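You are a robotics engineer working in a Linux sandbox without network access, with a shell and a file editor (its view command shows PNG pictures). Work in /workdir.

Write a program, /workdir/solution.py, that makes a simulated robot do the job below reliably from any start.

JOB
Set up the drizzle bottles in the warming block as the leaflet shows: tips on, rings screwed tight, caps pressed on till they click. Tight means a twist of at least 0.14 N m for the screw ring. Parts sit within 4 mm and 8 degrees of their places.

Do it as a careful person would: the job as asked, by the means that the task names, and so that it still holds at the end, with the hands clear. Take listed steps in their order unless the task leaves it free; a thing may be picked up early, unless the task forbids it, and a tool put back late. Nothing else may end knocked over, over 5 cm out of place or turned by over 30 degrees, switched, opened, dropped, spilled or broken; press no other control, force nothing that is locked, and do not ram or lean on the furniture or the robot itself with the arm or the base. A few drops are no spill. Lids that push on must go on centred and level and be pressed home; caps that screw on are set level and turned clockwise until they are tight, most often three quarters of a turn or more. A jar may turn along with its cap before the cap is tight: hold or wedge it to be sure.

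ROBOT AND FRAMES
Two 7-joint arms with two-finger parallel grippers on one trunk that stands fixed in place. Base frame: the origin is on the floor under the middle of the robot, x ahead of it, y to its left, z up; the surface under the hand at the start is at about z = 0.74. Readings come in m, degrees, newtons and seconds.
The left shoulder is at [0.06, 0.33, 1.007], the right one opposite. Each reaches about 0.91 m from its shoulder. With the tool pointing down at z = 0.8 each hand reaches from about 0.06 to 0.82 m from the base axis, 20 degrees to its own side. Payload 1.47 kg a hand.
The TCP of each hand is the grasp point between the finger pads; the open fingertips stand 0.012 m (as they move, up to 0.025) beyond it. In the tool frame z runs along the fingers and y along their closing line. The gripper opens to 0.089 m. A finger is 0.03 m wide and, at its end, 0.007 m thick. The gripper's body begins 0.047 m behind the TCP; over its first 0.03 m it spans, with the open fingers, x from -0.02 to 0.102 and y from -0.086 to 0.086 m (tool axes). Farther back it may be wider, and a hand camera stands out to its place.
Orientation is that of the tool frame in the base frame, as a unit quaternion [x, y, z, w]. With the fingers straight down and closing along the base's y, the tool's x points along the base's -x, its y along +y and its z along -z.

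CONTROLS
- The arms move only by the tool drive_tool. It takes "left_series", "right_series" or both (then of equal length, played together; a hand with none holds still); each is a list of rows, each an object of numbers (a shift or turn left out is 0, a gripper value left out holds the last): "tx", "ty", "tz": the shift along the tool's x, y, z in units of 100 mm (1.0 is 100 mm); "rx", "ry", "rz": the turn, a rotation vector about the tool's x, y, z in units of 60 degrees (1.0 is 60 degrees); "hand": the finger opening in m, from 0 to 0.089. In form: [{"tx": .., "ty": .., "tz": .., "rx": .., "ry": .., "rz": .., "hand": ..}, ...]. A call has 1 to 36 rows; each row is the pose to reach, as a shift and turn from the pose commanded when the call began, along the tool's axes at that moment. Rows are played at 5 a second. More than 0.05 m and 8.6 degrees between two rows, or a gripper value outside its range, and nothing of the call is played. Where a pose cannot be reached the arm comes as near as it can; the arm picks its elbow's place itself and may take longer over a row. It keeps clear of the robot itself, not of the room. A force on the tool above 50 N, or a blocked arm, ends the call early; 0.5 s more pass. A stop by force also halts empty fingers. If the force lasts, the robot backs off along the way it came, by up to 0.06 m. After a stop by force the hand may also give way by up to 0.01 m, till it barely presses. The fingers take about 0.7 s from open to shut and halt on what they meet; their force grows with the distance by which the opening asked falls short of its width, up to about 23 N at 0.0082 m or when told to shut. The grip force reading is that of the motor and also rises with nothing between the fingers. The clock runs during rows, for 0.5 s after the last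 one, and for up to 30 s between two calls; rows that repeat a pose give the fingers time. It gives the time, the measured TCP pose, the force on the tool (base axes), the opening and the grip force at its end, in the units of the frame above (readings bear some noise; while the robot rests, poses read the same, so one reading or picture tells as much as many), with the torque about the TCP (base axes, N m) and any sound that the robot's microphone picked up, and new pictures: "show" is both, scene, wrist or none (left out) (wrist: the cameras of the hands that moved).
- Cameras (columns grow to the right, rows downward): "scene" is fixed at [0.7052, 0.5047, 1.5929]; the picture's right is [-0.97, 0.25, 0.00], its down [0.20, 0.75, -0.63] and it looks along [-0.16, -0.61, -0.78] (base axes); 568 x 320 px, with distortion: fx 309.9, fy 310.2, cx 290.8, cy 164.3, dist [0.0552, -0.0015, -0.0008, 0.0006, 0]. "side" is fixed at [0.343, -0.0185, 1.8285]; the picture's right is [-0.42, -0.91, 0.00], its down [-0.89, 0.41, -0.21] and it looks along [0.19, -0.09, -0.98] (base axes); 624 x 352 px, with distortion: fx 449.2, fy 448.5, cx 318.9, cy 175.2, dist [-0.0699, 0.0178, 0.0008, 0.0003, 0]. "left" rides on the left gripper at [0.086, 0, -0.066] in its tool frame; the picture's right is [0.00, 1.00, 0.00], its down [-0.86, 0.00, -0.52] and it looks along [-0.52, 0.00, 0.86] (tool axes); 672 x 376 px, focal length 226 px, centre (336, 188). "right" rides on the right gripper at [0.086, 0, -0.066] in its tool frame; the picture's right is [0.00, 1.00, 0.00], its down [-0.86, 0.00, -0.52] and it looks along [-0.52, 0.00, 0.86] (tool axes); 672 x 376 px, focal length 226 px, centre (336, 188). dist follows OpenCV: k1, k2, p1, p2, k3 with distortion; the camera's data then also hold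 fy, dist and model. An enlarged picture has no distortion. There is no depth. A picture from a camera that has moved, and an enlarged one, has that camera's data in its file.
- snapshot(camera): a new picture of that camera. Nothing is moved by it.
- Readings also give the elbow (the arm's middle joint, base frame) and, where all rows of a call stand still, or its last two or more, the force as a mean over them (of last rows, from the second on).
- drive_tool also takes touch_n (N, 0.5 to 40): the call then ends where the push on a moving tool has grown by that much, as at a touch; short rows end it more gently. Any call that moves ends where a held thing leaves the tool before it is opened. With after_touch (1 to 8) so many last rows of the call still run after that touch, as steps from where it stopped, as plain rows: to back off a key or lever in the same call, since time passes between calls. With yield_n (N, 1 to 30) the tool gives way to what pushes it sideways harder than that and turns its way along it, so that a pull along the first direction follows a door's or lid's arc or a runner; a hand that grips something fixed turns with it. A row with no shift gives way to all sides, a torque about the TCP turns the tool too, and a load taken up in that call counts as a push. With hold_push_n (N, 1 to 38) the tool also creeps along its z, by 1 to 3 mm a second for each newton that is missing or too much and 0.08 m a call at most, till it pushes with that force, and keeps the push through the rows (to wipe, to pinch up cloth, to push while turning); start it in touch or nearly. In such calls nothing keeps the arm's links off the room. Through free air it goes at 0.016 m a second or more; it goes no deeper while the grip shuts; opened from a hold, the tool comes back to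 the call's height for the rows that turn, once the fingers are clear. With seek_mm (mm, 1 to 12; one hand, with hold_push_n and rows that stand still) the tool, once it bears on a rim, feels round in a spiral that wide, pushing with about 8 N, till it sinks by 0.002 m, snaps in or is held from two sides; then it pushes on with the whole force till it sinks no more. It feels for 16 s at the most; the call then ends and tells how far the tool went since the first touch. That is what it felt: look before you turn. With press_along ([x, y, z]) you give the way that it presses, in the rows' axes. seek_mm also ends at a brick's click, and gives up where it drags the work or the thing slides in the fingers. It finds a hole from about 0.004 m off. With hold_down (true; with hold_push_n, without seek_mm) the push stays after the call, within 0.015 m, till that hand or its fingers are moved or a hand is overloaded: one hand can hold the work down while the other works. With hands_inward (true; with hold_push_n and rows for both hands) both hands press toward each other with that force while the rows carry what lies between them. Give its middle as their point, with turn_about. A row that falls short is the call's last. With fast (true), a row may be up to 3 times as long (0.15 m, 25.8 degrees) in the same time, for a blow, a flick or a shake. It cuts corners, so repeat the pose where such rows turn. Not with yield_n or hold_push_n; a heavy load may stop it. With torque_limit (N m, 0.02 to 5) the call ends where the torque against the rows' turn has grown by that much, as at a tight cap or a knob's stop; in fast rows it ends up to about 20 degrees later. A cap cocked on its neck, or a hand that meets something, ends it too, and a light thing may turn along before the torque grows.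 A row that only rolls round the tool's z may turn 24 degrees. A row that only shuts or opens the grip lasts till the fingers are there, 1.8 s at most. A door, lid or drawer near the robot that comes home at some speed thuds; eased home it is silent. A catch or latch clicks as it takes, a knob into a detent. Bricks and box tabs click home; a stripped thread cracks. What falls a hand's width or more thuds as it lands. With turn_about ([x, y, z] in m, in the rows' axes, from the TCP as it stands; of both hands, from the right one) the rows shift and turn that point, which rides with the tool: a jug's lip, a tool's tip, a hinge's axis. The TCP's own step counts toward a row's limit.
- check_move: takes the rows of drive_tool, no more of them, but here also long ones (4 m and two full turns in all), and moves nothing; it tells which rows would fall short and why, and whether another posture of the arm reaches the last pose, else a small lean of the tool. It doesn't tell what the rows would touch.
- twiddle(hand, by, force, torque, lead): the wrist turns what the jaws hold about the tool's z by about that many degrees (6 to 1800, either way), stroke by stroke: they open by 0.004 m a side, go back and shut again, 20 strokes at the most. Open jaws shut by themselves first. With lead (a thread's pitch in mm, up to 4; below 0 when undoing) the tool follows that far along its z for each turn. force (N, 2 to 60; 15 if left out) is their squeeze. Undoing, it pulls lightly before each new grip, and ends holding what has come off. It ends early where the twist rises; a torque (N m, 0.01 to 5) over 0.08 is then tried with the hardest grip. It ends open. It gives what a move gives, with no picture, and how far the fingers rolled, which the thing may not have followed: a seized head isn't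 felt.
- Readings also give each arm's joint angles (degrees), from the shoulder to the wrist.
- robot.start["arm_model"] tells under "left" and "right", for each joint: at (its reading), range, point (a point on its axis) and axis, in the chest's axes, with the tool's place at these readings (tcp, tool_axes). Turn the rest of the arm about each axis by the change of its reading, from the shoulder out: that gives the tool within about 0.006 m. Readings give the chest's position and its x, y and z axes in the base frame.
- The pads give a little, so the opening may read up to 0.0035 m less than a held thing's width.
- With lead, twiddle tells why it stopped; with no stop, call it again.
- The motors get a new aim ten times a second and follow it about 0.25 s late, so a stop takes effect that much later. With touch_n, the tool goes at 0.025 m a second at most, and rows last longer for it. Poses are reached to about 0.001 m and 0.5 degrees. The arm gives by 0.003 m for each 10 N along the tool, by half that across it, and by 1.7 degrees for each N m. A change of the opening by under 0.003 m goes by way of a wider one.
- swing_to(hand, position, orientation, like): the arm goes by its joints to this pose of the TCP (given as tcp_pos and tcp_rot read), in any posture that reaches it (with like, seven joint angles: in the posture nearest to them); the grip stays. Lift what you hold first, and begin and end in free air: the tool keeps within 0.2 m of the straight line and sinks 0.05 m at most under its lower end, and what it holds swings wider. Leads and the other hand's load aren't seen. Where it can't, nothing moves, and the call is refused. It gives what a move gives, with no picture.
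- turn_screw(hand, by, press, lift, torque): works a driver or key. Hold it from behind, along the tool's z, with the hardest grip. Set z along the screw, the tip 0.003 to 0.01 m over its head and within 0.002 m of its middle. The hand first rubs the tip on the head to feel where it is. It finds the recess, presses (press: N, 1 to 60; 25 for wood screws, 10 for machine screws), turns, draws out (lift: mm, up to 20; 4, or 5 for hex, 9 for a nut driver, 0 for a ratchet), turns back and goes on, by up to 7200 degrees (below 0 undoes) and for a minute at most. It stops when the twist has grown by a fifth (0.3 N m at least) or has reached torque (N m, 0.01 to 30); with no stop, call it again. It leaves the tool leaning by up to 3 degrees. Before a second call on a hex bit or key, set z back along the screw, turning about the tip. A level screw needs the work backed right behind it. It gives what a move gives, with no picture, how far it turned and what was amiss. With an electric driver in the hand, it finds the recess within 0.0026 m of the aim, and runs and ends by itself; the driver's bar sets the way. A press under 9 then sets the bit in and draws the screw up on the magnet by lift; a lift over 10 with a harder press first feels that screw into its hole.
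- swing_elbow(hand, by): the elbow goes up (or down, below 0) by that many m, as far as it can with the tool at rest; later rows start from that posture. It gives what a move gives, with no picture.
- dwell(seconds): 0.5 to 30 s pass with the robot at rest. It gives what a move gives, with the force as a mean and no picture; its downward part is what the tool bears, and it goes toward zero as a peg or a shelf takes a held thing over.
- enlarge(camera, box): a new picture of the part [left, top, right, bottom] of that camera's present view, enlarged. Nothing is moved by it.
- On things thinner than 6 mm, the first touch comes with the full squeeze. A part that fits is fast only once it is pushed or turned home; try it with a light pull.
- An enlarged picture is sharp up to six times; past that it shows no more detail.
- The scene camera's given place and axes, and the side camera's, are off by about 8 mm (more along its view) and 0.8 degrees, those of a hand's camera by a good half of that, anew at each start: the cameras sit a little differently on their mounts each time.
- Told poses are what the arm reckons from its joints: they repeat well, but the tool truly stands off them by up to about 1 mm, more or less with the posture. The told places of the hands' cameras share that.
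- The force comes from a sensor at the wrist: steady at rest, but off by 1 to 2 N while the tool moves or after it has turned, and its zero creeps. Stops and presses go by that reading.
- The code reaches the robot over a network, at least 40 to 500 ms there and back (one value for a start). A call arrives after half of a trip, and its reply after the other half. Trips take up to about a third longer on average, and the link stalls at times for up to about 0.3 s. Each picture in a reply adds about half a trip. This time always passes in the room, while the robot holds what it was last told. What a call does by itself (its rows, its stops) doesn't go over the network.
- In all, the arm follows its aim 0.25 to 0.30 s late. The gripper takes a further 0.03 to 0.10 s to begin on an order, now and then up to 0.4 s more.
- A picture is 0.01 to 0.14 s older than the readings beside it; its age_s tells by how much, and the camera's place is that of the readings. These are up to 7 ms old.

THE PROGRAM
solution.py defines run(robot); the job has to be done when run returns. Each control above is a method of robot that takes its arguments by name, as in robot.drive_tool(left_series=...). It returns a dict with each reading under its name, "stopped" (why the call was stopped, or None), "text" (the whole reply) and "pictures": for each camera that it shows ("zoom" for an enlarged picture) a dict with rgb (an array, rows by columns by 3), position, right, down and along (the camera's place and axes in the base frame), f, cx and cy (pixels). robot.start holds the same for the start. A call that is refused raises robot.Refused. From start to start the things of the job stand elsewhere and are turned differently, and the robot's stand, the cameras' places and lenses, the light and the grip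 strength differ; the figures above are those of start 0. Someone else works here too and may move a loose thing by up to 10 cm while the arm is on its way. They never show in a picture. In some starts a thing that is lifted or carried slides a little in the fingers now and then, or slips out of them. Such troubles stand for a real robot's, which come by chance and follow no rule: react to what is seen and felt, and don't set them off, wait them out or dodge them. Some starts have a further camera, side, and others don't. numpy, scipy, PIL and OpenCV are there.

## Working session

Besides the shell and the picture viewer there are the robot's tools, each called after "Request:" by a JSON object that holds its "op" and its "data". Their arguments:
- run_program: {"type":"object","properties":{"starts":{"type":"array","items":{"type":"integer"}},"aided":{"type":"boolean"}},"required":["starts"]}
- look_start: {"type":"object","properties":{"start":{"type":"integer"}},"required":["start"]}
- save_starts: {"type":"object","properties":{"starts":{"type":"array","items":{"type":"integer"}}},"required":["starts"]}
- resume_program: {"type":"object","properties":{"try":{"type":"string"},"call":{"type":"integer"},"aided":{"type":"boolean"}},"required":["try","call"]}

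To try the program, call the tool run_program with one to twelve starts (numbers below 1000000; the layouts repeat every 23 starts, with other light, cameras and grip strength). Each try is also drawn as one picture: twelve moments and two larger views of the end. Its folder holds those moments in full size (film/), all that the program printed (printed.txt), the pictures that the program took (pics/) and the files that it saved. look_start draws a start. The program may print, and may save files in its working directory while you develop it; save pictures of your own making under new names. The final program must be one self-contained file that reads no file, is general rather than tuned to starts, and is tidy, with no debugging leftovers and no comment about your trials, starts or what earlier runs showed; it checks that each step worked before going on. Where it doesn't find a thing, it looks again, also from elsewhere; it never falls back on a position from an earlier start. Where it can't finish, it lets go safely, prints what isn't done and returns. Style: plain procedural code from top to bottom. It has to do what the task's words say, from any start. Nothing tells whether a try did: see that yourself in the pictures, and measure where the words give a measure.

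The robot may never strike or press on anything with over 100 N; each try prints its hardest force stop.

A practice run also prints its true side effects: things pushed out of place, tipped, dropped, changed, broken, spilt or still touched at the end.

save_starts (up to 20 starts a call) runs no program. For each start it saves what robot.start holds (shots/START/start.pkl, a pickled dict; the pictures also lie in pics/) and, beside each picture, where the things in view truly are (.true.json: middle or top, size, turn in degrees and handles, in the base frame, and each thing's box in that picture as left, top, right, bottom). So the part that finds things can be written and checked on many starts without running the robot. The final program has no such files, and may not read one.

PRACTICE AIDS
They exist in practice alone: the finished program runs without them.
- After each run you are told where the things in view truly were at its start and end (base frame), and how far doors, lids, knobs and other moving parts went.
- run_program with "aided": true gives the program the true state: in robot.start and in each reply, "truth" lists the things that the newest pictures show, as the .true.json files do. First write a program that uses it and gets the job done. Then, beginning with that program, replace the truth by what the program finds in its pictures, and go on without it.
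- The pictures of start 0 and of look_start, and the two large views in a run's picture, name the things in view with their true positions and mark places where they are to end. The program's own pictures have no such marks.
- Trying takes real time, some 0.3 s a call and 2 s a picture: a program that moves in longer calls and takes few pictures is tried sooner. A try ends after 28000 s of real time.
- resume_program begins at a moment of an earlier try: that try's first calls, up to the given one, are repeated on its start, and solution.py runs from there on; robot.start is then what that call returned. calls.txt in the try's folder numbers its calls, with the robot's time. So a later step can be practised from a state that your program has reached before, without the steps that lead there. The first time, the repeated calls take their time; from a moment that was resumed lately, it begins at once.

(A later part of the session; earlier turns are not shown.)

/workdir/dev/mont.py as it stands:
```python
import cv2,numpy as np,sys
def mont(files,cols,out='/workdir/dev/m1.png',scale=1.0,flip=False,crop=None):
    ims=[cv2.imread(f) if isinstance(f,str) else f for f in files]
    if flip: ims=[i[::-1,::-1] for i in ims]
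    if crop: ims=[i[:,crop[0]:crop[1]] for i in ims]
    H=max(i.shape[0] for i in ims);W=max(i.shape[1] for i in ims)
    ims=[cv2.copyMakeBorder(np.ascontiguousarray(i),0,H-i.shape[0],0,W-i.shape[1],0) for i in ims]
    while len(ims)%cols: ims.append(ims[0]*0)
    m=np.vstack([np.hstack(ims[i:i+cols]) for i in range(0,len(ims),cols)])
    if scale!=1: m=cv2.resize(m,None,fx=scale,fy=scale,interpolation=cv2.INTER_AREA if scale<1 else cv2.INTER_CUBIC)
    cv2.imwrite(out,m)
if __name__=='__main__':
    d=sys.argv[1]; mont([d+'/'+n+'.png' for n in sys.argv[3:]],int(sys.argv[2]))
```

Request:
{"op": "run_program", "data": {"starts": [0,2,4,5,8,9,11,13,14,15,16,22], "aided": true}}

```text
start 0: the program ran to its end; ended at 108 s after 73 calls; force stops 0; side effects: none; picture: runs/009_start0/film.png
truly, at the start (base frame, m): drizzle bottle middle [0.714, -0.063, 0.812], turned -139.0 degrees; piping tip middle [0.621, -0.296, 0.772], turned -59.0 degrees; drizzle bottle middle [0.657, 0.222, 0.812], turned -175.0 degrees; piping tip middle [0.657, -0.057, 0.772], turned -174.0 degrees; drizzle bottle middle [0.433, 0.214, 0.8], turned -107.0 degrees; piping tip middle [0.643, -0.015, 0.772], turned 80.0 degrees; screw ring middle [0.465, -0.386, 0.756], turned 96.0 degrees; tip cap middle [0.652, -0.171, 0.761], turned 104.0 degrees; screw ring middle [0.441, -0.208, 0.75], turned -7.0 degrees; tip cap middle [0.442, -0.334, 0.749], turned -121.0 degrees; screw ring middle [0.522, -0.405, 0.756], turned -11.0 degrees; tip cap middle [0.496, -0.282, 0.761], turned 47.0 degrees; warming block middle [0.565, -0.02, 0.78], turned -90.0 degrees; drizzle set parts board middle [0.625, -0.02, 0.746], turned -90.0 degrees
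truly, at the end (base frame, m): drizzle bottle middle [0.714, -0.063, 0.812], turned -139.0 degrees; piping tip middle [0.621, -0.296, 0.772], turned -59.0 degrees; drizzle bottle middle [0.657, 0.222, 0.812], turned -175.0 degrees; piping tip middle [0.657, -0.057, 0.772], turned -174.0 degrees; drizzle bottle middle [0.433, 0.214, 0.8], turned -107.0 degrees; piping tip middle [0.643, -0.015, 0.772], turned 80.0 degrees; screw ring middle [0.465, -0.386, 0.756], turned 96.0 degrees; tip cap middle [0.652, -0.171, 0.761], turned 104.0 degrees; screw ring middle [0.441, -0.208, 0.75], turned -7.0 degrees; tip cap middle [0.442, -0.334, 0.749], turned -121.0 degrees; screw ring middle [0.522, -0.405, 0.756], turned -11.0 degrees; tip cap middle [0.496, -0.282, 0.761], turned 47.0 degrees

start 2: the program ran to its end; ended at 100 s after 76 calls; force stops 0; side effects: none; picture: runs/009_start2/film.png
truly, at the start (base frame, m): drizzle bottle middle [0.708, -0.026, 0.812], turned -7.0 degrees; piping tip middle [0.652, 0.235, 0.772], turned -49.0 degrees; drizzle bottle middle [0.614, 0.324, 0.812], turned 48.0 degrees; piping tip middle [0.434, -0.043, 0.748], turned 82.0 degrees; drizzle bottle middle [0.529, 0.388, 0.812], turned 50.0 degrees; piping tip middle [0.454, -0.247, 0.76], turned 6.0 degrees; screw ring middle [0.686, -0.275, 0.762], turned -57.0 degrees; tip cap middle [0.488, 0.16, 0.761], turned -94.0 degrees; screw ring middle [0.517, -0.148, 0.762], turned 60.0 degrees; tip cap middle [0.751, -0.253, 0.761], turned -129.0 degrees; screw ring middle [0.454, -0.181, 0.75], turned 83.0 degrees; tip cap middle [0.571, -0.228, 0.761], turned 132.0 degrees; warming block middle [0.565, 0.08, 0.78], turned -90.0 degrees; drizzle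 set parts board middle [0.625, 0.08, 0.746], turned -90.0 degrees
truly, at the end (base frame, m): drizzle bottle middle [0.708, -0.026, 0.812], turned -7.0 degrees; piping tip middle [0.652, 0.235, 0.772], turned -49.0 degrees; drizzle bottle middle [0.614, 0.324, 0.812], turned 48.0 degrees; piping tip middle [0.434, -0.043, 0.748], turned 82.0 degrees; drizzle bottle middle [0.529, 0.388, 0.812], turned 50.0 degrees; piping tip middle [0.454, -0.247, 0.76], turned 6.0 degrees; screw ring middle [0.686, -0.275, 0.762], turned -57.0 degrees; tip cap middle [0.488, 0.16, 0.761], turned -94.0 degrees; screw ring middle [0.517, -0.148, 0.762], turned 60.0 degrees; tip cap middle [0.751, -0.253, 0.761], turned -129.0 degrees; screw ring middle [0.454, -0.181, 0.75], turned 83.0 degrees; tip cap middle [0.571, -0.228, 0.761], turned 132.0 degrees

start 4: the program ran to its end; ended at 121 s after 73 calls; force stops 0; side effects: none; picture: runs/009_start4/film.png
truly, at the start (base frame, m): drizzle bottle middle [0.656, 0.201, 0.812], turned 25.0 degrees; piping tip middle [0.511, -0.161, 0.76], turned -35.0 degrees; drizzle bottle middle [0.646, 0.352, 0.812], turned 174.0 degrees; piping tip middle [0.803, 0.085, 0.772], turned 39.0 degrees; drizzle bottle middle [0.757, 0.332, 0.812], turned -3.0 degrees; piping tip middle [0.614, -0.293, 0.772], turned 175.0 degrees; screw ring middle [0.518, 0.115, 0.759], turned 53.0 degrees; tip cap middle [0.682, 0.023, 0.761], turned 82.0 degrees; screw ring middle [0.697, -0.269, 0.762], turned 172.0 degrees; tip cap middle [0.631, -0.388, 0.749], turned 27.0 degrees; screw ring middle [0.598, -0.132, 0.762], turned 127.0 degrees; tip cap middle [0.621, -0.248, 0.761], turned -105.0 degrees; warming block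 middle [0.615, 0.03, 0.78], turned -90.0 degrees; drizzle set parts board middle [0.675, 0.03, 0.746], turned -90.0 degrees
truly, at the end (base frame, m): drizzle bottle middle [0.656, 0.201, 0.812], turned 25.0 degrees; piping tip middle [0.511, -0.161, 0.76], turned -35.0 degrees; drizzle bottle middle [0.646, 0.352, 0.812], turned 174.0 degrees; piping tip middle [0.803, 0.085, 0.772], turned 39.0 degrees; drizzle bottle middle [0.757, 0.332, 0.812], turned -3.0 degrees; piping tip middle [0.614, -0.293, 0.772], turned 175.0 degrees; screw ring middle [0.518, 0.115, 0.759], turned 53.0 degrees; tip cap middle [0.682, 0.023, 0.761], turned 82.0 degrees; screw ring middle [0.697, -0.269, 0.762], turned 172.0 degrees; tip cap middle [0.631, -0.388, 0.749], turned 27.0 degrees; screw ring middle [0.598, -0.132, 0.762], turned 127.0 degrees; tip cap middle [0.621, -0.248, 0.761], turned -105.0 degrees

start 5: the program ran to its end; ended at 123 s after 75 calls; force stops 0; side effects: none; picture: runs/009_start5/film.png
truly, at the start (base frame, m): drizzle bottle middle [0.708, 0.072, 0.812], turned 169.0 degrees; piping tip middle [0.727, -0.086, 0.772], turned -143.0 degrees; drizzle bottle middle [0.723, 0.308, 0.812], turned -19.0 degrees; piping tip middle [0.492, -0.18, 0.76], turned -179.0 degrees; drizzle bottle middle [0.532, 0.088, 0.812], turned 151.0 degrees; piping tip middle [0.587, -0.201, 0.772], turned -45.0 degrees; screw ring middle [0.79, 0.062, 0.762], turned -17.0 degrees; tip cap middle [0.761, -0.226, 0.761], turned -25.0 degrees; screw ring middle [0.668, -0.256, 0.762], turned 77.0 degrees; tip cap middle [0.492, -0.221, 0.749], turned 23.0 degrees; screw ring middle [0.489, -0.269, 0.75], turned 6.0 degrees; tip cap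 middle [0.536, -0.078, 0.761], turned -29.0 degrees; warming block middle [0.615, 0.03, 0.78], turned -90.0 degrees
truly, at the end (base frame, m): drizzle bottle middle [0.708, 0.072, 0.812], turned 169.0 degrees; piping tip middle [0.727, -0.086, 0.772], turned -143.0 degrees; drizzle bottle middle [0.723, 0.308, 0.812], turned -19.0 degrees; piping tip middle [0.492, -0.18, 0.76], turned -179.0 degrees; drizzle bottle middle [0.532, 0.088, 0.812], turned 151.0 degrees; piping tip middle [0.587, -0.201, 0.772], turned -45.0 degrees; screw ring middle [0.79, 0.062, 0.762], turned -17.0 degrees; tip cap middle [0.761, -0.226, 0.761], turned -25.0 degrees; screw ring middle [0.668, -0.256, 0.762], turned 77.0 degrees; tip cap middle [0.492, -0.221, 0.749], turned 23.0 degrees; screw ring middle [0.489, -0.269, 0.75], turned 6.0 degrees; tip cap middle [0.536, -0.078, 0.761], turned -29.0 degrees

start 8: the program ran to its end; ended at 106 s after 68 calls; force stops 0; side effects: none; picture: runs/009_start8/film.png
truly, at the start (base frame, m): drizzle bottle middle [0.599, 0.26, 0.812], turned 14.0 degrees; piping tip middle [0.539, 0.114, 0.748], turned 65.0 degrees; drizzle bottle middle [0.819, 0.103, 0.812], turned -15.0 degrees; piping tip middle [0.523, -0.09, 0.76], turned -82.0 degrees; drizzle bottle middle [0.812, 0.276, 0.812], turned 29.0 degrees; piping tip middle [0.521, -0.152, 0.76], turned 111.0 degrees; screw ring middle [0.578, -0.163, 0.762], turned 3.0 degrees; tip cap middle [0.524, 0.138, 0.749], turned -10.0 degrees; screw ring middle [0.856, -0.225, 0.762], turned 24.0 degrees; tip cap middle [0.57, -0.3, 0.749], turned -178.0 degrees; screw ring middle [0.714, -0.214, 0.762], turned -143.0 degrees; tip cap middle [0.692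, -0.303, 0.747], turned -178.0 degrees; warming block middle [0.665, 0.08, 0.78], turned -90.0 degrees
truly, at the end (base frame, m): drizzle bottle middle [0.599, 0.26, 0.812], turned 14.0 degrees; piping tip middle [0.539, 0.114, 0.748], turned 65.0 degrees; drizzle bottle middle [0.819, 0.103, 0.812], turned -15.0 degrees; piping tip middle [0.523, -0.09, 0.76], turned -82.0 degrees; drizzle bottle middle [0.812, 0.276, 0.812], turned 29.0 degrees; piping tip middle [0.521, -0.152, 0.76], turned 111.0 degrees; screw ring middle [0.578, -0.163, 0.762], turned 3.0 degrees; tip cap middle [0.524, 0.138, 0.749], turned -10.0 degrees; screw ring middle [0.856, -0.225, 0.762], turned 24.0 degrees; tip cap middle [0.57, -0.3, 0.749], turned -178.0 degrees; screw ring middle [0.714, -0.214, 0.762], turned -143.0 degrees; tip cap middle [0.692, -0.303, 0.747], turned -178.0 degrees

start 9: the program ran to its end; ended at 98 s after 72 calls; force stops 0; side effects: none; picture: runs/009_start9/film.png
truly, at the start (base frame, m): drizzle bottle middle [0.62, 0.447, 0.762], turned 16.0 degrees; piping tip middle [0.651, -0.289, 0.772], turned -72.0 degrees; drizzle bottle middle [0.369, 0.17, 0.762], turned 171.0 degrees; piping tip middle [0.712, -0.412, 0.76], turned -57.0 degrees; drizzle bottle middle [0.381, 0.285, 0.762], turned 74.0 degrees; piping tip middle [0.728, -0.32, 0.772], turned -133.0 degrees; screw ring middle [0.663, -0.344, 0.762], turned -80.0 degrees; tip cap middle [0.749, 0.045, 0.761], turned 125.0 degrees; screw ring middle [0.477, -0.403, 0.756], turned 31.0 degrees; tip cap middle [0.67, 0.017, 0.761], turned 78.0 degrees; screw ring middle [0.484, -0.119, 0.762], turned 167.0 degrees; tip cap middle [0.624, -0.153, 0.761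], turned 90.0 degrees; warming block middle [0.565, -0.02, 0.78], turned -90.0 degrees; drizzle set parts board middle [0.625, -0.02, 0.746], turned -90.0 degrees
truly, at the end (base frame, m): drizzle bottle middle [0.62, 0.447, 0.762], turned 16.0 degrees; piping tip middle [0.651, -0.289, 0.772], turned -72.0 degrees; drizzle bottle middle [0.369, 0.17, 0.762], turned 171.0 degrees; piping tip middle [0.712, -0.412, 0.76], turned -57.0 degrees; drizzle bottle middle [0.381, 0.285, 0.762], turned 74.0 degrees; piping tip middle [0.728, -0.32, 0.772], turned -133.0 degrees; screw ring middle [0.663, -0.344, 0.762], turned -80.0 degrees; tip cap middle [0.749, 0.045, 0.761], turned 125.0 degrees; screw ring middle [0.477, -0.403, 0.756], turned 31.0 degrees; tip cap middle [0.67, 0.017, 0.761], turned 78.0 degrees; screw ring middle [0.484, -0.119, 0.762], turned 167.0 degrees; tip cap middle [0.624, -0.153, 0.761], turned 90.0 degrees

start 11: the program ran to its end; ended at 116 s after 73 calls; force stops 0; side effects: none; picture: runs/009_start11/film.png
truly, at the start (base frame, m): drizzle bottle middle [0.641, 0.299, 0.812], turned -101.0 degrees; piping tip middle [0.671, -0.107, 0.772], turned 48.0 degrees; drizzle bottle middle [0.396, 0.249, 0.762], turned -174.0 degrees; piping tip middle [0.723, -0.156, 0.772], turned -96.0 degrees; drizzle bottle middle [0.568, 0.205, 0.812], turned 158.0 degrees; piping tip middle [0.755, -0.081, 0.772], turned -114.0 degrees; screw ring middle [0.419, 0.086, 0.75], turned 26.0 degrees; tip cap middle [0.427, -0.192, 0.747], turned -112.0 degrees; screw ring middle [0.455, -0.274, 0.757], turned -90.0 degrees; tip cap middle [0.422, -0.035, 0.749], turned -37.0 degrees; screw ring middle [0.727,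 -0.345, 0.762], turned 170.0 degrees; tip cap middle [0.727, -0.4, 0.749], turned 165.0 degrees; warming block middle [0.565, -0.02, 0.78], turned -90.0 degrees; drizzle set parts board middle [0.625, -0.02, 0.746], turned -90.0 degrees
truly, at the end (base frame, m): drizzle bottle middle [0.641, 0.299, 0.812], turned -101.0 degrees; piping tip middle [0.671, -0.107, 0.772], turned 48.0 degrees; drizzle bottle middle [0.396, 0.249, 0.762], turned -174.0 degrees; piping tip middle [0.723, -0.156, 0.772], turned -96.0 degrees; drizzle bottle middle [0.568, 0.205, 0.812], turned 158.0 degrees; piping tip middle [0.755, -0.081, 0.772], turned -114.0 degrees; screw ring middle [0.419, 0.086, 0.75], turned 26.0 degrees; tip cap middle [0.427, -0.192, 0.747], turned -112.0 degrees; screw ring middle [0.455, -0.274, 0.757], turned -90.0 degrees; tip cap middle [0.422, -0.035, 0.749], turned -37.0 degrees; screw ring middle [0.727, -0.345, 0.762], turned 170.0 degrees; tip cap middle [0.727, -0.4, 0.749], turned 165.0 degrees

start 13: the program ran to its end; ended at 85 s after 64 calls; force stops 0; side effects: none; picture: runs/009_start13/film.png
truly, at the start (base frame, m): drizzle bottle middle [0.694, 0.254, 0.812], turned 49.0 degrees; piping tip middle [0.539, -0.271, 0.748], turned 102.0 degrees; drizzle bottle middle [0.649, 0.101, 0.812], turned 96.0 degrees; piping tip middle [0.731, -0.246, 0.772], turned -6.0 degrees; drizzle bottle middle [0.836, 0.125, 0.812], turned -139.0 degrees; piping tip middle [0.709, -0.311, 0.772], turned -17.0 degrees; screw ring middle [0.599, -0.429, 0.762], turned 104.0 degrees; tip cap middle [0.549, -0.401, 0.749], turned 147.0 degrees; screw ring middle [0.794, -0.04, 0.762], turned 88.0 degrees; tip cap middle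 [0.635, -0.371, 0.761], turned 66.0 degrees; screw ring middle [0.854, -0.147, 0.762], turned -169.0 degrees; tip cap middle [0.553, -0.363, 0.749], turned 46.0 degrees; warming block middle [0.665, -0.07, 0.78], turned -90.0 degrees
truly, at the end (base frame, m): drizzle bottle middle [0.694, 0.254, 0.812], turned 49.0 degrees; piping tip middle [0.539, -0.271, 0.748], turned 102.0 degrees; drizzle bottle middle [0.649, 0.101, 0.812], turned 96.0 degrees; piping tip middle [0.731, -0.246, 0.772], turned -6.0 degrees; drizzle bottle middle [0.836, 0.125, 0.812], turned -139.0 degrees; piping tip middle [0.709, -0.311, 0.772], turned -17.0 degrees; screw ring middle [0.599, -0.429, 0.762], turned 104.0 degrees; tip cap middle [0.549, -0.401, 0.749], turned 147.0 degrees; screw ring middle [0.794, -0.04, 0.762], turned 88.0 degrees; tip cap middle [0.635, -0.371, 0.761], turned 66.0 degrees; screw ring middle [0.854, -0.147, 0.762], turned -169.0 degrees; tip cap middle [0.553, -0.363, 0.749], turned 46.0 degrees

start 14: the program ran to its end; ended at 85 s after 63 calls; force stops 0; side effects: none; picture: runs/009_start14/film.png
truly, at the start (base frame, m): drizzle bottle middle [0.625, 0.468, 0.812], turned 121.0 degrees; piping tip middle [0.497, 0.167, 0.76], turned 26.0 degrees; drizzle bottle middle [0.609, 0.3, 0.812], turned -124.0 degrees; piping tip middle [0.663, -0.284, 0.76], turned 90.0 degrees; drizzle bottle middle [0.548, 0.475, 0.812], turned 112.0 degrees; piping tip middle [0.697, 0.093, 0.772], turned 61.0 degrees; screw ring middle [0.602, -0.261, 0.75], turned -142.0 degrees; tip cap middle [0.736, 0.213, 0.761], turned 29.0 degrees; screw ring middle [0.569, -0.072, 0.762], turned -75.0 degrees; tip cap middle [0.675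, -0.214, 0.761], turned 20.0 degrees; screw ring middle [0.515, 0.037, 0.757], turned -131.0 degrees; tip cap middle [0.634, -0.203, 0.761], turned 101.0 degrees; warming block middle [0.615, 0.13, 0.78], turned -90.0 degrees
truly, at the end (base frame, m): drizzle bottle middle [0.625, 0.468, 0.812], turned 121.0 degrees; piping tip middle [0.497, 0.167, 0.76], turned 26.0 degrees; drizzle bottle middle [0.609, 0.3, 0.812], turned -124.0 degrees; piping tip middle [0.663, -0.284, 0.76], turned 90.0 degrees; drizzle bottle middle [0.548, 0.475, 0.812], turned 112.0 degrees; piping tip middle [0.697, 0.093, 0.772], turned 61.0 degrees; screw ring middle [0.602, -0.261, 0.75], turned -142.0 degrees; tip cap middle [0.736, 0.213, 0.761], turned 29.0 degrees; screw ring middle [0.569, -0.072, 0.762], turned -75.0 degrees; tip cap middle [0.675, -0.214, 0.761], turned 20.0 degrees; screw ring middle [0.515, 0.037, 0.757], turned -131.0 degrees; tip cap middle [0.634, -0.203, 0.761], turned 101.0 degrees

start 15: the program ran to its end; ended at 96 s after 73 calls; force stops 0; side effects: none; picture: runs/009_start15/film.png
truly, at the start (base frame, m): drizzle bottle middle [0.572, 0.454, 0.762], turned 10.0 degrees; piping tip middle [0.686, -0.053, 0.772], turned -135.0 degrees; drizzle bottle middle [0.379, 0.122, 0.762], turned 111.0 degrees; piping tip middle [0.682, -0.371, 0.772], turned 85.0 degrees; drizzle bottle middle [0.7, 0.045, 0.812], turned 165.0 degrees; piping tip middle [0.702, -0.318, 0.772], turned -136.0 degrees; screw ring middle [0.521, -0.381, 0.762], turned -73.0 degrees; tip cap middle [0.479, 0.076, 0.761], turned -123.0 degrees; screw ring middle [0.748, -0.222, 0.762], turned -104.0 degrees; tip cap middle [0.708, -0.118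, 0.761], turned -50.0 degrees; screw ring middle [0.658, -0.209, 0.762], turned -15.0 degrees; tip cap middle [0.437, -0.123, 0.749], turned -63.0 degrees; warming block middle [0.565, -0.02, 0.78], turned -90.0 degrees; drizzle set parts board middle [0.625, -0.02, 0.746], turned -90.0 degrees
truly, at the end (base frame, m): drizzle bottle middle [0.572, 0.454, 0.762], turned 10.0 degrees; piping tip middle [0.686, -0.053, 0.772], turned -135.0 degrees; drizzle bottle middle [0.379, 0.122, 0.762], turned 111.0 degrees; piping tip middle [0.682, -0.371, 0.772], turned 85.0 degrees; drizzle bottle middle [0.7, 0.045, 0.812], turned 165.0 degrees; piping tip middle [0.702, -0.318, 0.772], turned -136.0 degrees; screw ring middle [0.521, -0.381, 0.762], turned -73.0 degrees; tip cap middle [0.479, 0.076, 0.761], turned -123.0 degrees; screw ring middle [0.748, -0.222, 0.762], turned -104.0 degrees; tip cap middle [0.708, -0.118, 0.761], turned -50.0 degrees; screw ring middle [0.658, -0.209, 0.762], turned -15.0 degrees; tip cap middle [0.437, -0.123, 0.749], turned -63.0 degrees

start 16: the program ran to its end; ended at 100 s after 74 calls; force stops 0; side effects: none; picture: runs/009_start16/film.png
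truly, at the start (base frame, m): drizzle bottle middle [0.755, 0.337, 0.812], turned 47.0 degrees; piping tip middle [0.596, -0.258, 0.772], turned -40.0 degrees; drizzle bottle middle [0.707, 0.153, 0.812], turned -101.0 degrees; piping tip middle [0.766, -0.374, 0.748], turned 44.0 degrees; drizzle bottle middle [0.721, 0.077, 0.812], turned -137.0 degrees; piping tip middle [0.777, -0.255, 0.772], turned 176.0 degrees; screw ring middle [0.503, -0.331, 0.75], turned -78.0 degrees; tip cap middle [0.486, -0.203, 0.749], turned 107.0 degrees; screw ring middle [0.785, -0.143, 0.762], turned 114.0 degrees; tip cap middle [0.601, -0.301, 0.761], turned -123.0 degrees; screw ring middle [0.718, -0.043, 0.762], turned 42.0 degrees; tip cap middle [0.475, -0.056, 0.749], turned 15.0 degrees; warming block middle [0.615, 0.03, 0.78], turned -90.0 degrees; drizzle set parts board middle [0.675, 0.03, 0.746], turned -90.0 degrees
truly, at the end (base frame, m): drizzle bottle middle [0.755, 0.337, 0.812], turned 47.0 degrees; piping tip middle [0.596, -0.258, 0.772], turned -40.0 degrees; drizzle bottle middle [0.707, 0.153, 0.812], turned -101.0 degrees; piping tip middle [0.766, -0.374, 0.748], turned 44.0 degrees; drizzle bottle middle [0.721, 0.077, 0.812], turned -137.0 degrees; piping tip middle [0.777, -0.255, 0.772], turned 176.0 degrees; screw ring middle [0.503, -0.331, 0.75], turned -78.0 degrees; tip cap middle [0.486, -0.203, 0.749], turned 107.0 degrees; screw ring middle [0.785, -0.143, 0.762], turned 114.0 degrees; tip cap middle [0.601, -0.301, 0.761], turned -123.0 degrees; screw ring middle [0.718, -0.043, 0.762], turned 42.0 degrees; tip cap middle [0.475, -0.056, 0.749], turned 15.0 degrees

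start 22: the program ran to its end; ended at 99 s after 73 calls; force stops 0; side effects: none; picture: runs/009_start22/film.png
truly, at the start (base frame, m): drizzle bottle middle [0.721, -0.134, 0.812], turned -55.0 degrees; piping tip middle [0.63, 0.081, 0.772], turned -60.0 degrees; drizzle bottle middle [0.425, 0.247, 0.762], turned -103.0 degrees; piping tip middle [0.58, -0.4, 0.772], turned -79.0 degrees; drizzle bottle middle [0.699, 0.288, 0.812], turned 116.0 degrees; piping tip middle [0.49, -0.177, 0.76], turned 11.0 degrees; screw ring middle [0.774, -0.26, 0.762], turned -125.0 degrees; tip cap middle [0.753, -0.028, 0.761], turned -47.0 degrees; screw ring middle [0.76, -0.409, 0.762], turned 163.0 degrees; tip cap middle [0.727, -0.333, 0.761], turned 42.0 degrees; screw ring middle [0.513, -0.114, 0.757], turned 41.0 degrees; tip cap middle [0.488, -0.044, 0.749], turned -51.0 degrees; warming block middle [0.615, -0.07, 0.78], turned -90.0 degrees
truly, at the end (base frame, m): drizzle bottle middle [0.721, -0.134, 0.812], turned -55.0 degrees; piping tip middle [0.63, 0.081, 0.772], turned -60.0 degrees; drizzle bottle middle [0.425, 0.247, 0.762], turned -103.0 degrees; piping tip middle [0.58, -0.4, 0.772], turned -79.0 degrees; drizzle bottle middle [0.699, 0.288, 0.812], turned 116.0 degrees; piping tip middle [0.49, -0.177, 0.76], turned 11.0 degrees; screw ring middle [0.774, -0.26, 0.762], turned -125.0 degrees; tip cap middle [0.753, -0.028, 0.761], turned -47.0 degrees; screw ring middle [0.76, -0.409, 0.762], turned 163.0 degrees; tip cap middle [0.727, -0.333, 0.761], turned 42.0 degrees; screw ring middle [0.513, -0.114, 0.757], turned 41.0 degrees; tip cap middle [0.488, -0.044, 0.749], turned -51.0 degrees
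```

```bash
cd /workdir; ls -l --time-style=full-iso solution.py; ls -ld --time-style=full-iso runs/009*; grep -E "unreach|refused" runs/009*/log.txt | head -20
```

```text
-rw-r--r-- 1 agent agent 18868 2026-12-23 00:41:55.307497044 +0000 solution.py
drwxr-xr-x 4 agent agent 4096 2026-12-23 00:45:35.775111454 +0000 runs/009_start0
drwxr-xr-x 4 agent agent 4096 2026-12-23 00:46:08.807112661 +0000 runs/009_start11
drwxr-xr-x 4 agent agent 4096 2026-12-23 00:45:17.047110770 +0000 runs/009_start13
drwxr-xr-x 4 agent agent 4096 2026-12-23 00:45:45.139111796 +0000 runs/009_start14
drwxr-xr-x 4 agent agent 4096 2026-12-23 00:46:00.555112360 +0000 runs/009_start15
drwxr-xr-x 4 agent agent 4096 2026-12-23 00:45:35.195111433 +0000 runs/009_start16
drwxr-xr-x 4 agent agent 4096 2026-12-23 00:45:04.563110313 +0000 runs/009_start2
drwxr-xr-x 4 agent agent 4096 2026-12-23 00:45:02.871110251 +0000 runs/009_start22
drwxr-xr-x 4 agent agent 4096 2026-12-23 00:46:17.699112986 +0000 runs/009_start4
drwxr-xr-x 4 agent agent 4096 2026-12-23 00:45:50.291111985 +0000 runs/009_start5
drwxr-xr-x 4 agent agent 4096 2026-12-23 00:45:02.515110238 +0000 runs/009_start8
drwxr-xr-x 4 agent agent 4096 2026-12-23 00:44:56.487110018 +0000 runs/009_start9
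runs/009_start0/log.txt:unreachable [ 0.714 -0.063  0.972]
runs/009_start11/log.txt:unreachable [ 0.755 -0.081  0.922]
runs/009_start13/log.txt:unreachable [ 0.6721 -0.05    1.1017]
runs/009_start13/log.txt:unreachable [ 0.6636 -0.0495  0.9905]
runs/009_start13/log.txt:unreachable [ 0.657  -0.0347  0.9905]
runs/009_start13/log.txt:unreachable [ 0.6732 -0.035   0.9905]
runs/009_start13/log.txt:unreachable [0.836 0.125 0.972]
runs/009_start13/log.txt:unreachable [0.796  0.1356 0.9665]
runs/009_start13/log.txt:unreachable [ 0.794 -0.04   0.912]
runs/009_start13/log.txt:unreachable [ 0.7593 -0.0225  0.9069]
runs/009_start13/log.txt:unreachable [ 0.854 -0.147  0.912]
runs/009_start13/log.txt:unreachable [ 0.8162 -0.1557  0.9069]
runs/009_start14/log.txt:unreachable [0.6221 0.11   1.1017]
runs/009_start14/log.txt:unreachable [0.6237 0.0959 0.9905]
runs/009_start14/log.txt:unreachable [0.6076 0.0939 0.9905]
runs/009_start14/log.txt:unreachable [0.6126 0.1093 0.9905]
runs/009_start14/log.txt:unreachable [0.697 0.093 0.922]
runs/009_start15/log.txt:unreachable [0.7   0.045 0.972]
runs/009_start16/log.txt:unreachable [0.755 0.337 0.972]
runs/009_start16/log.txt:unreachable [0.721 0.077 0.972]
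```

```bash
cd /workdir/dev; cat > ds.py <<'E'
import pickle,cv2,numpy as np,glob
from mont import mont
def load(s,run='009'):
    d=pickle.load(open(f'/workdir/runs/{run}_start{s}/data.pkl','rb'))
    for x in d['shots']: x['pic']['rgb']=cv2.imdecode(x['pic']['rgb'],1)
    return d
STARTS=[0,2,4,5,8,9,11,13,14,15,16,22]
E
python3 -c "
from ds import *
d=load(11)
ims=[x['pic']['rgb'][:,:,::-1] for x in d['shots'] if x['tag']=='survey']+[x['pic']['rgb'][:,:,::-1] for x in d['shots'] if x['tag']=='cal'][:4]
mont(ims,3,scale=0.95)
"; du -sh /workdir/runs; df -h /workdir | tail -1
```

```text
338M	/workdir/runs
/dev/vda        252G  1.8G   80G   3% /
```

View /workdir/dev/m1.png

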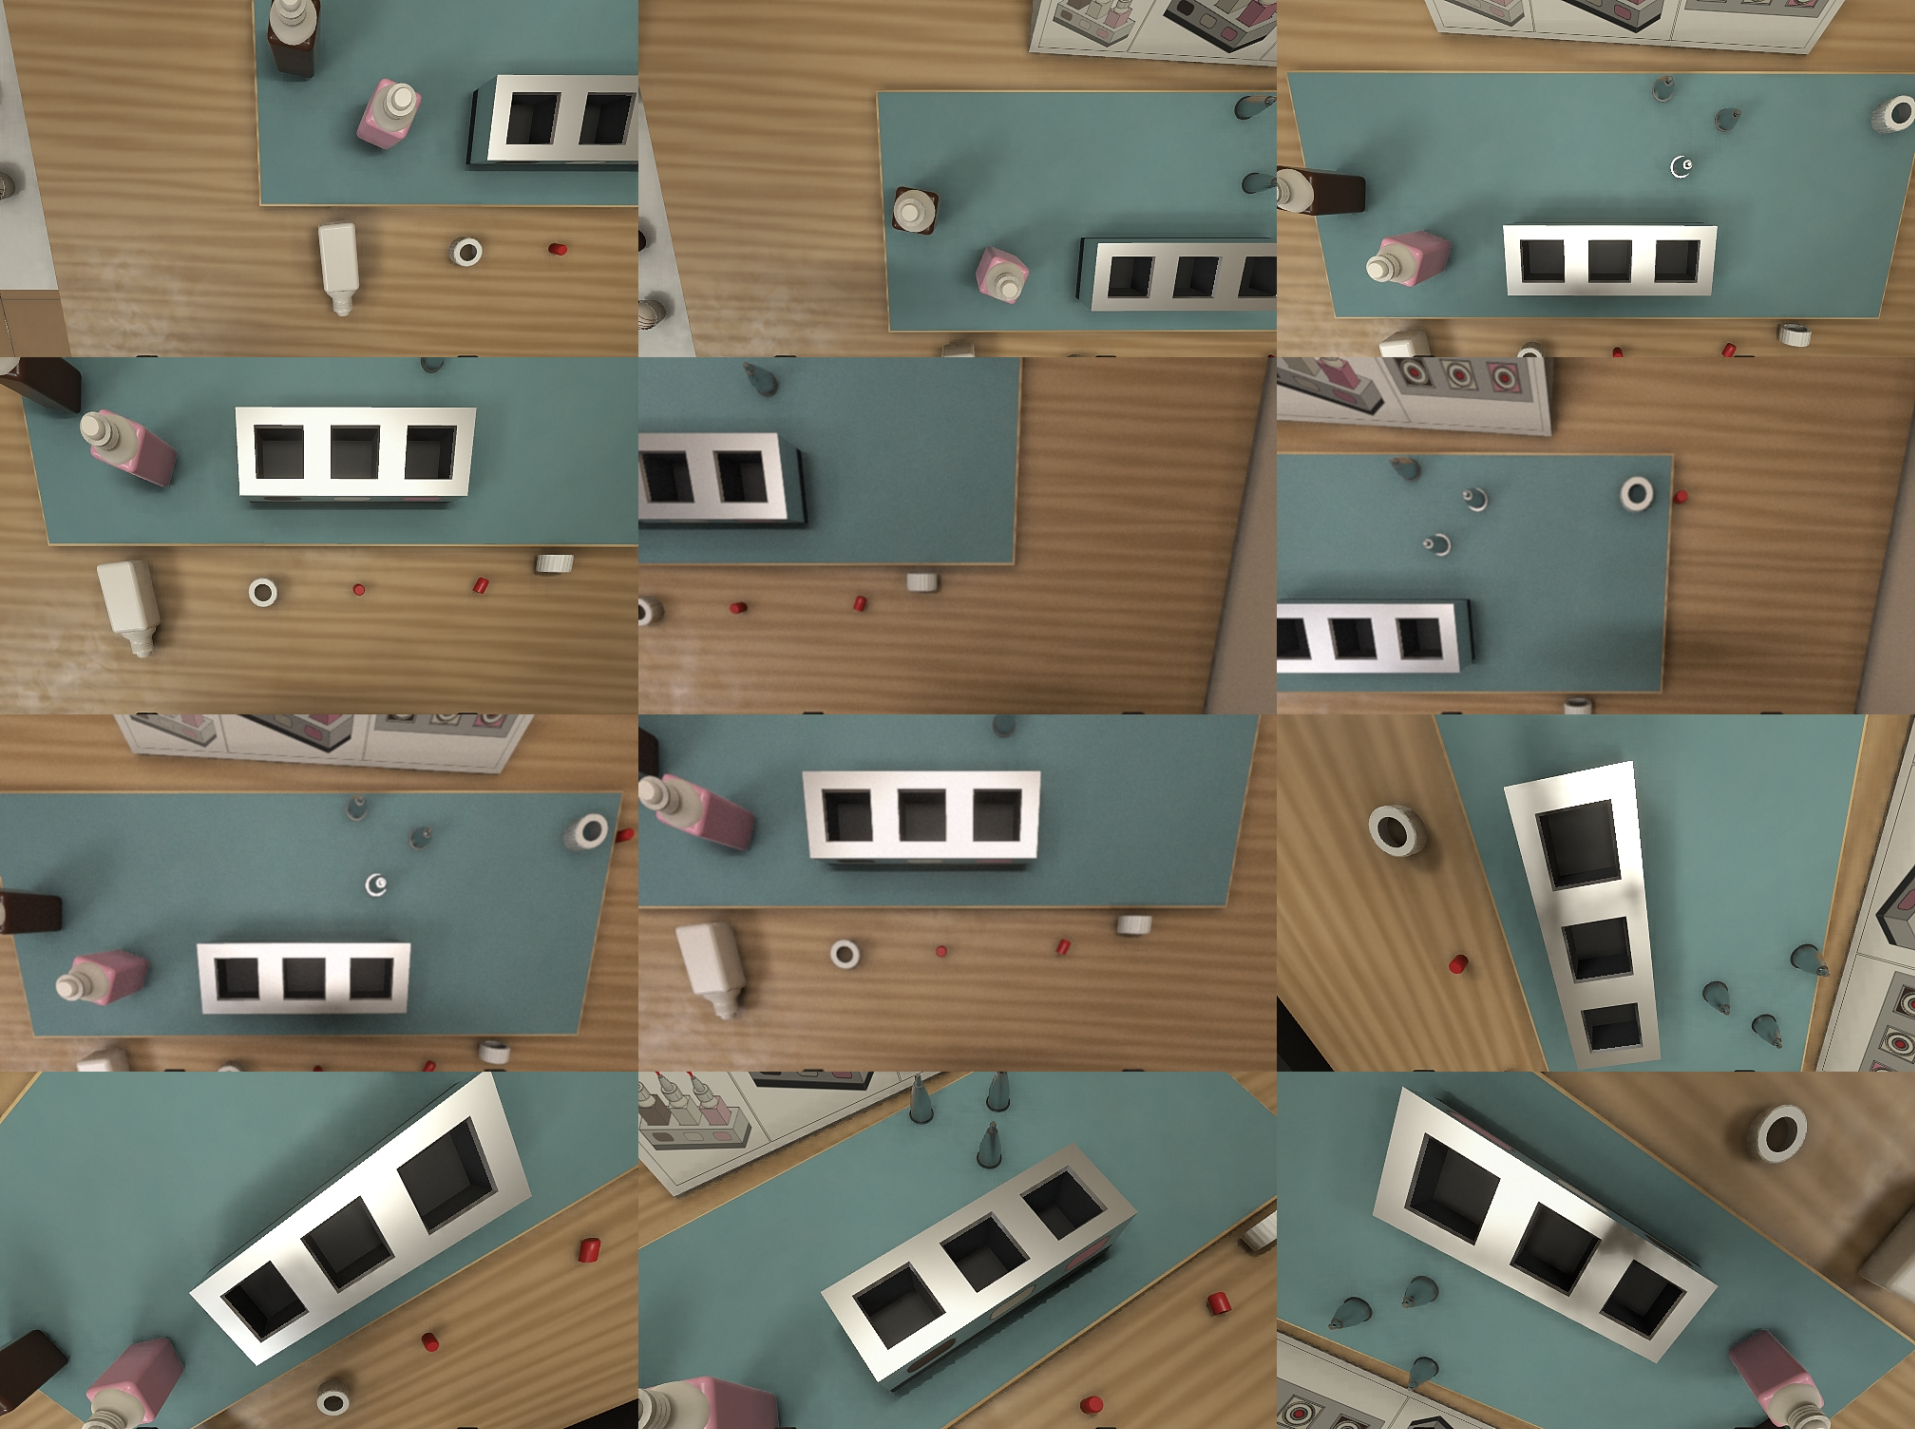

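```bash
cd /workdir/dev; python3 -c "
from ds import *
ims=[]
for s in STARTS:
    d=load(s)
    for x in d['shots']:
        if x['tag']=='close':
            t=x['thing']
            if (t['tilt']>0 and 'bottle' not in t['name']) or ('piping' in t['name'] and t['centre'][2]<0.765):
                im=np.ascontiguousarray(x['pic']['rgb'][:,148:524,::-1]); cv2.putText(im,f\"{s} {t['tilt']}\",(5,25),0,0.8,(0,255,255),2); ims.append(im)
mont(ims,7,scale=0.68)
"
```

```text
(no output)
```

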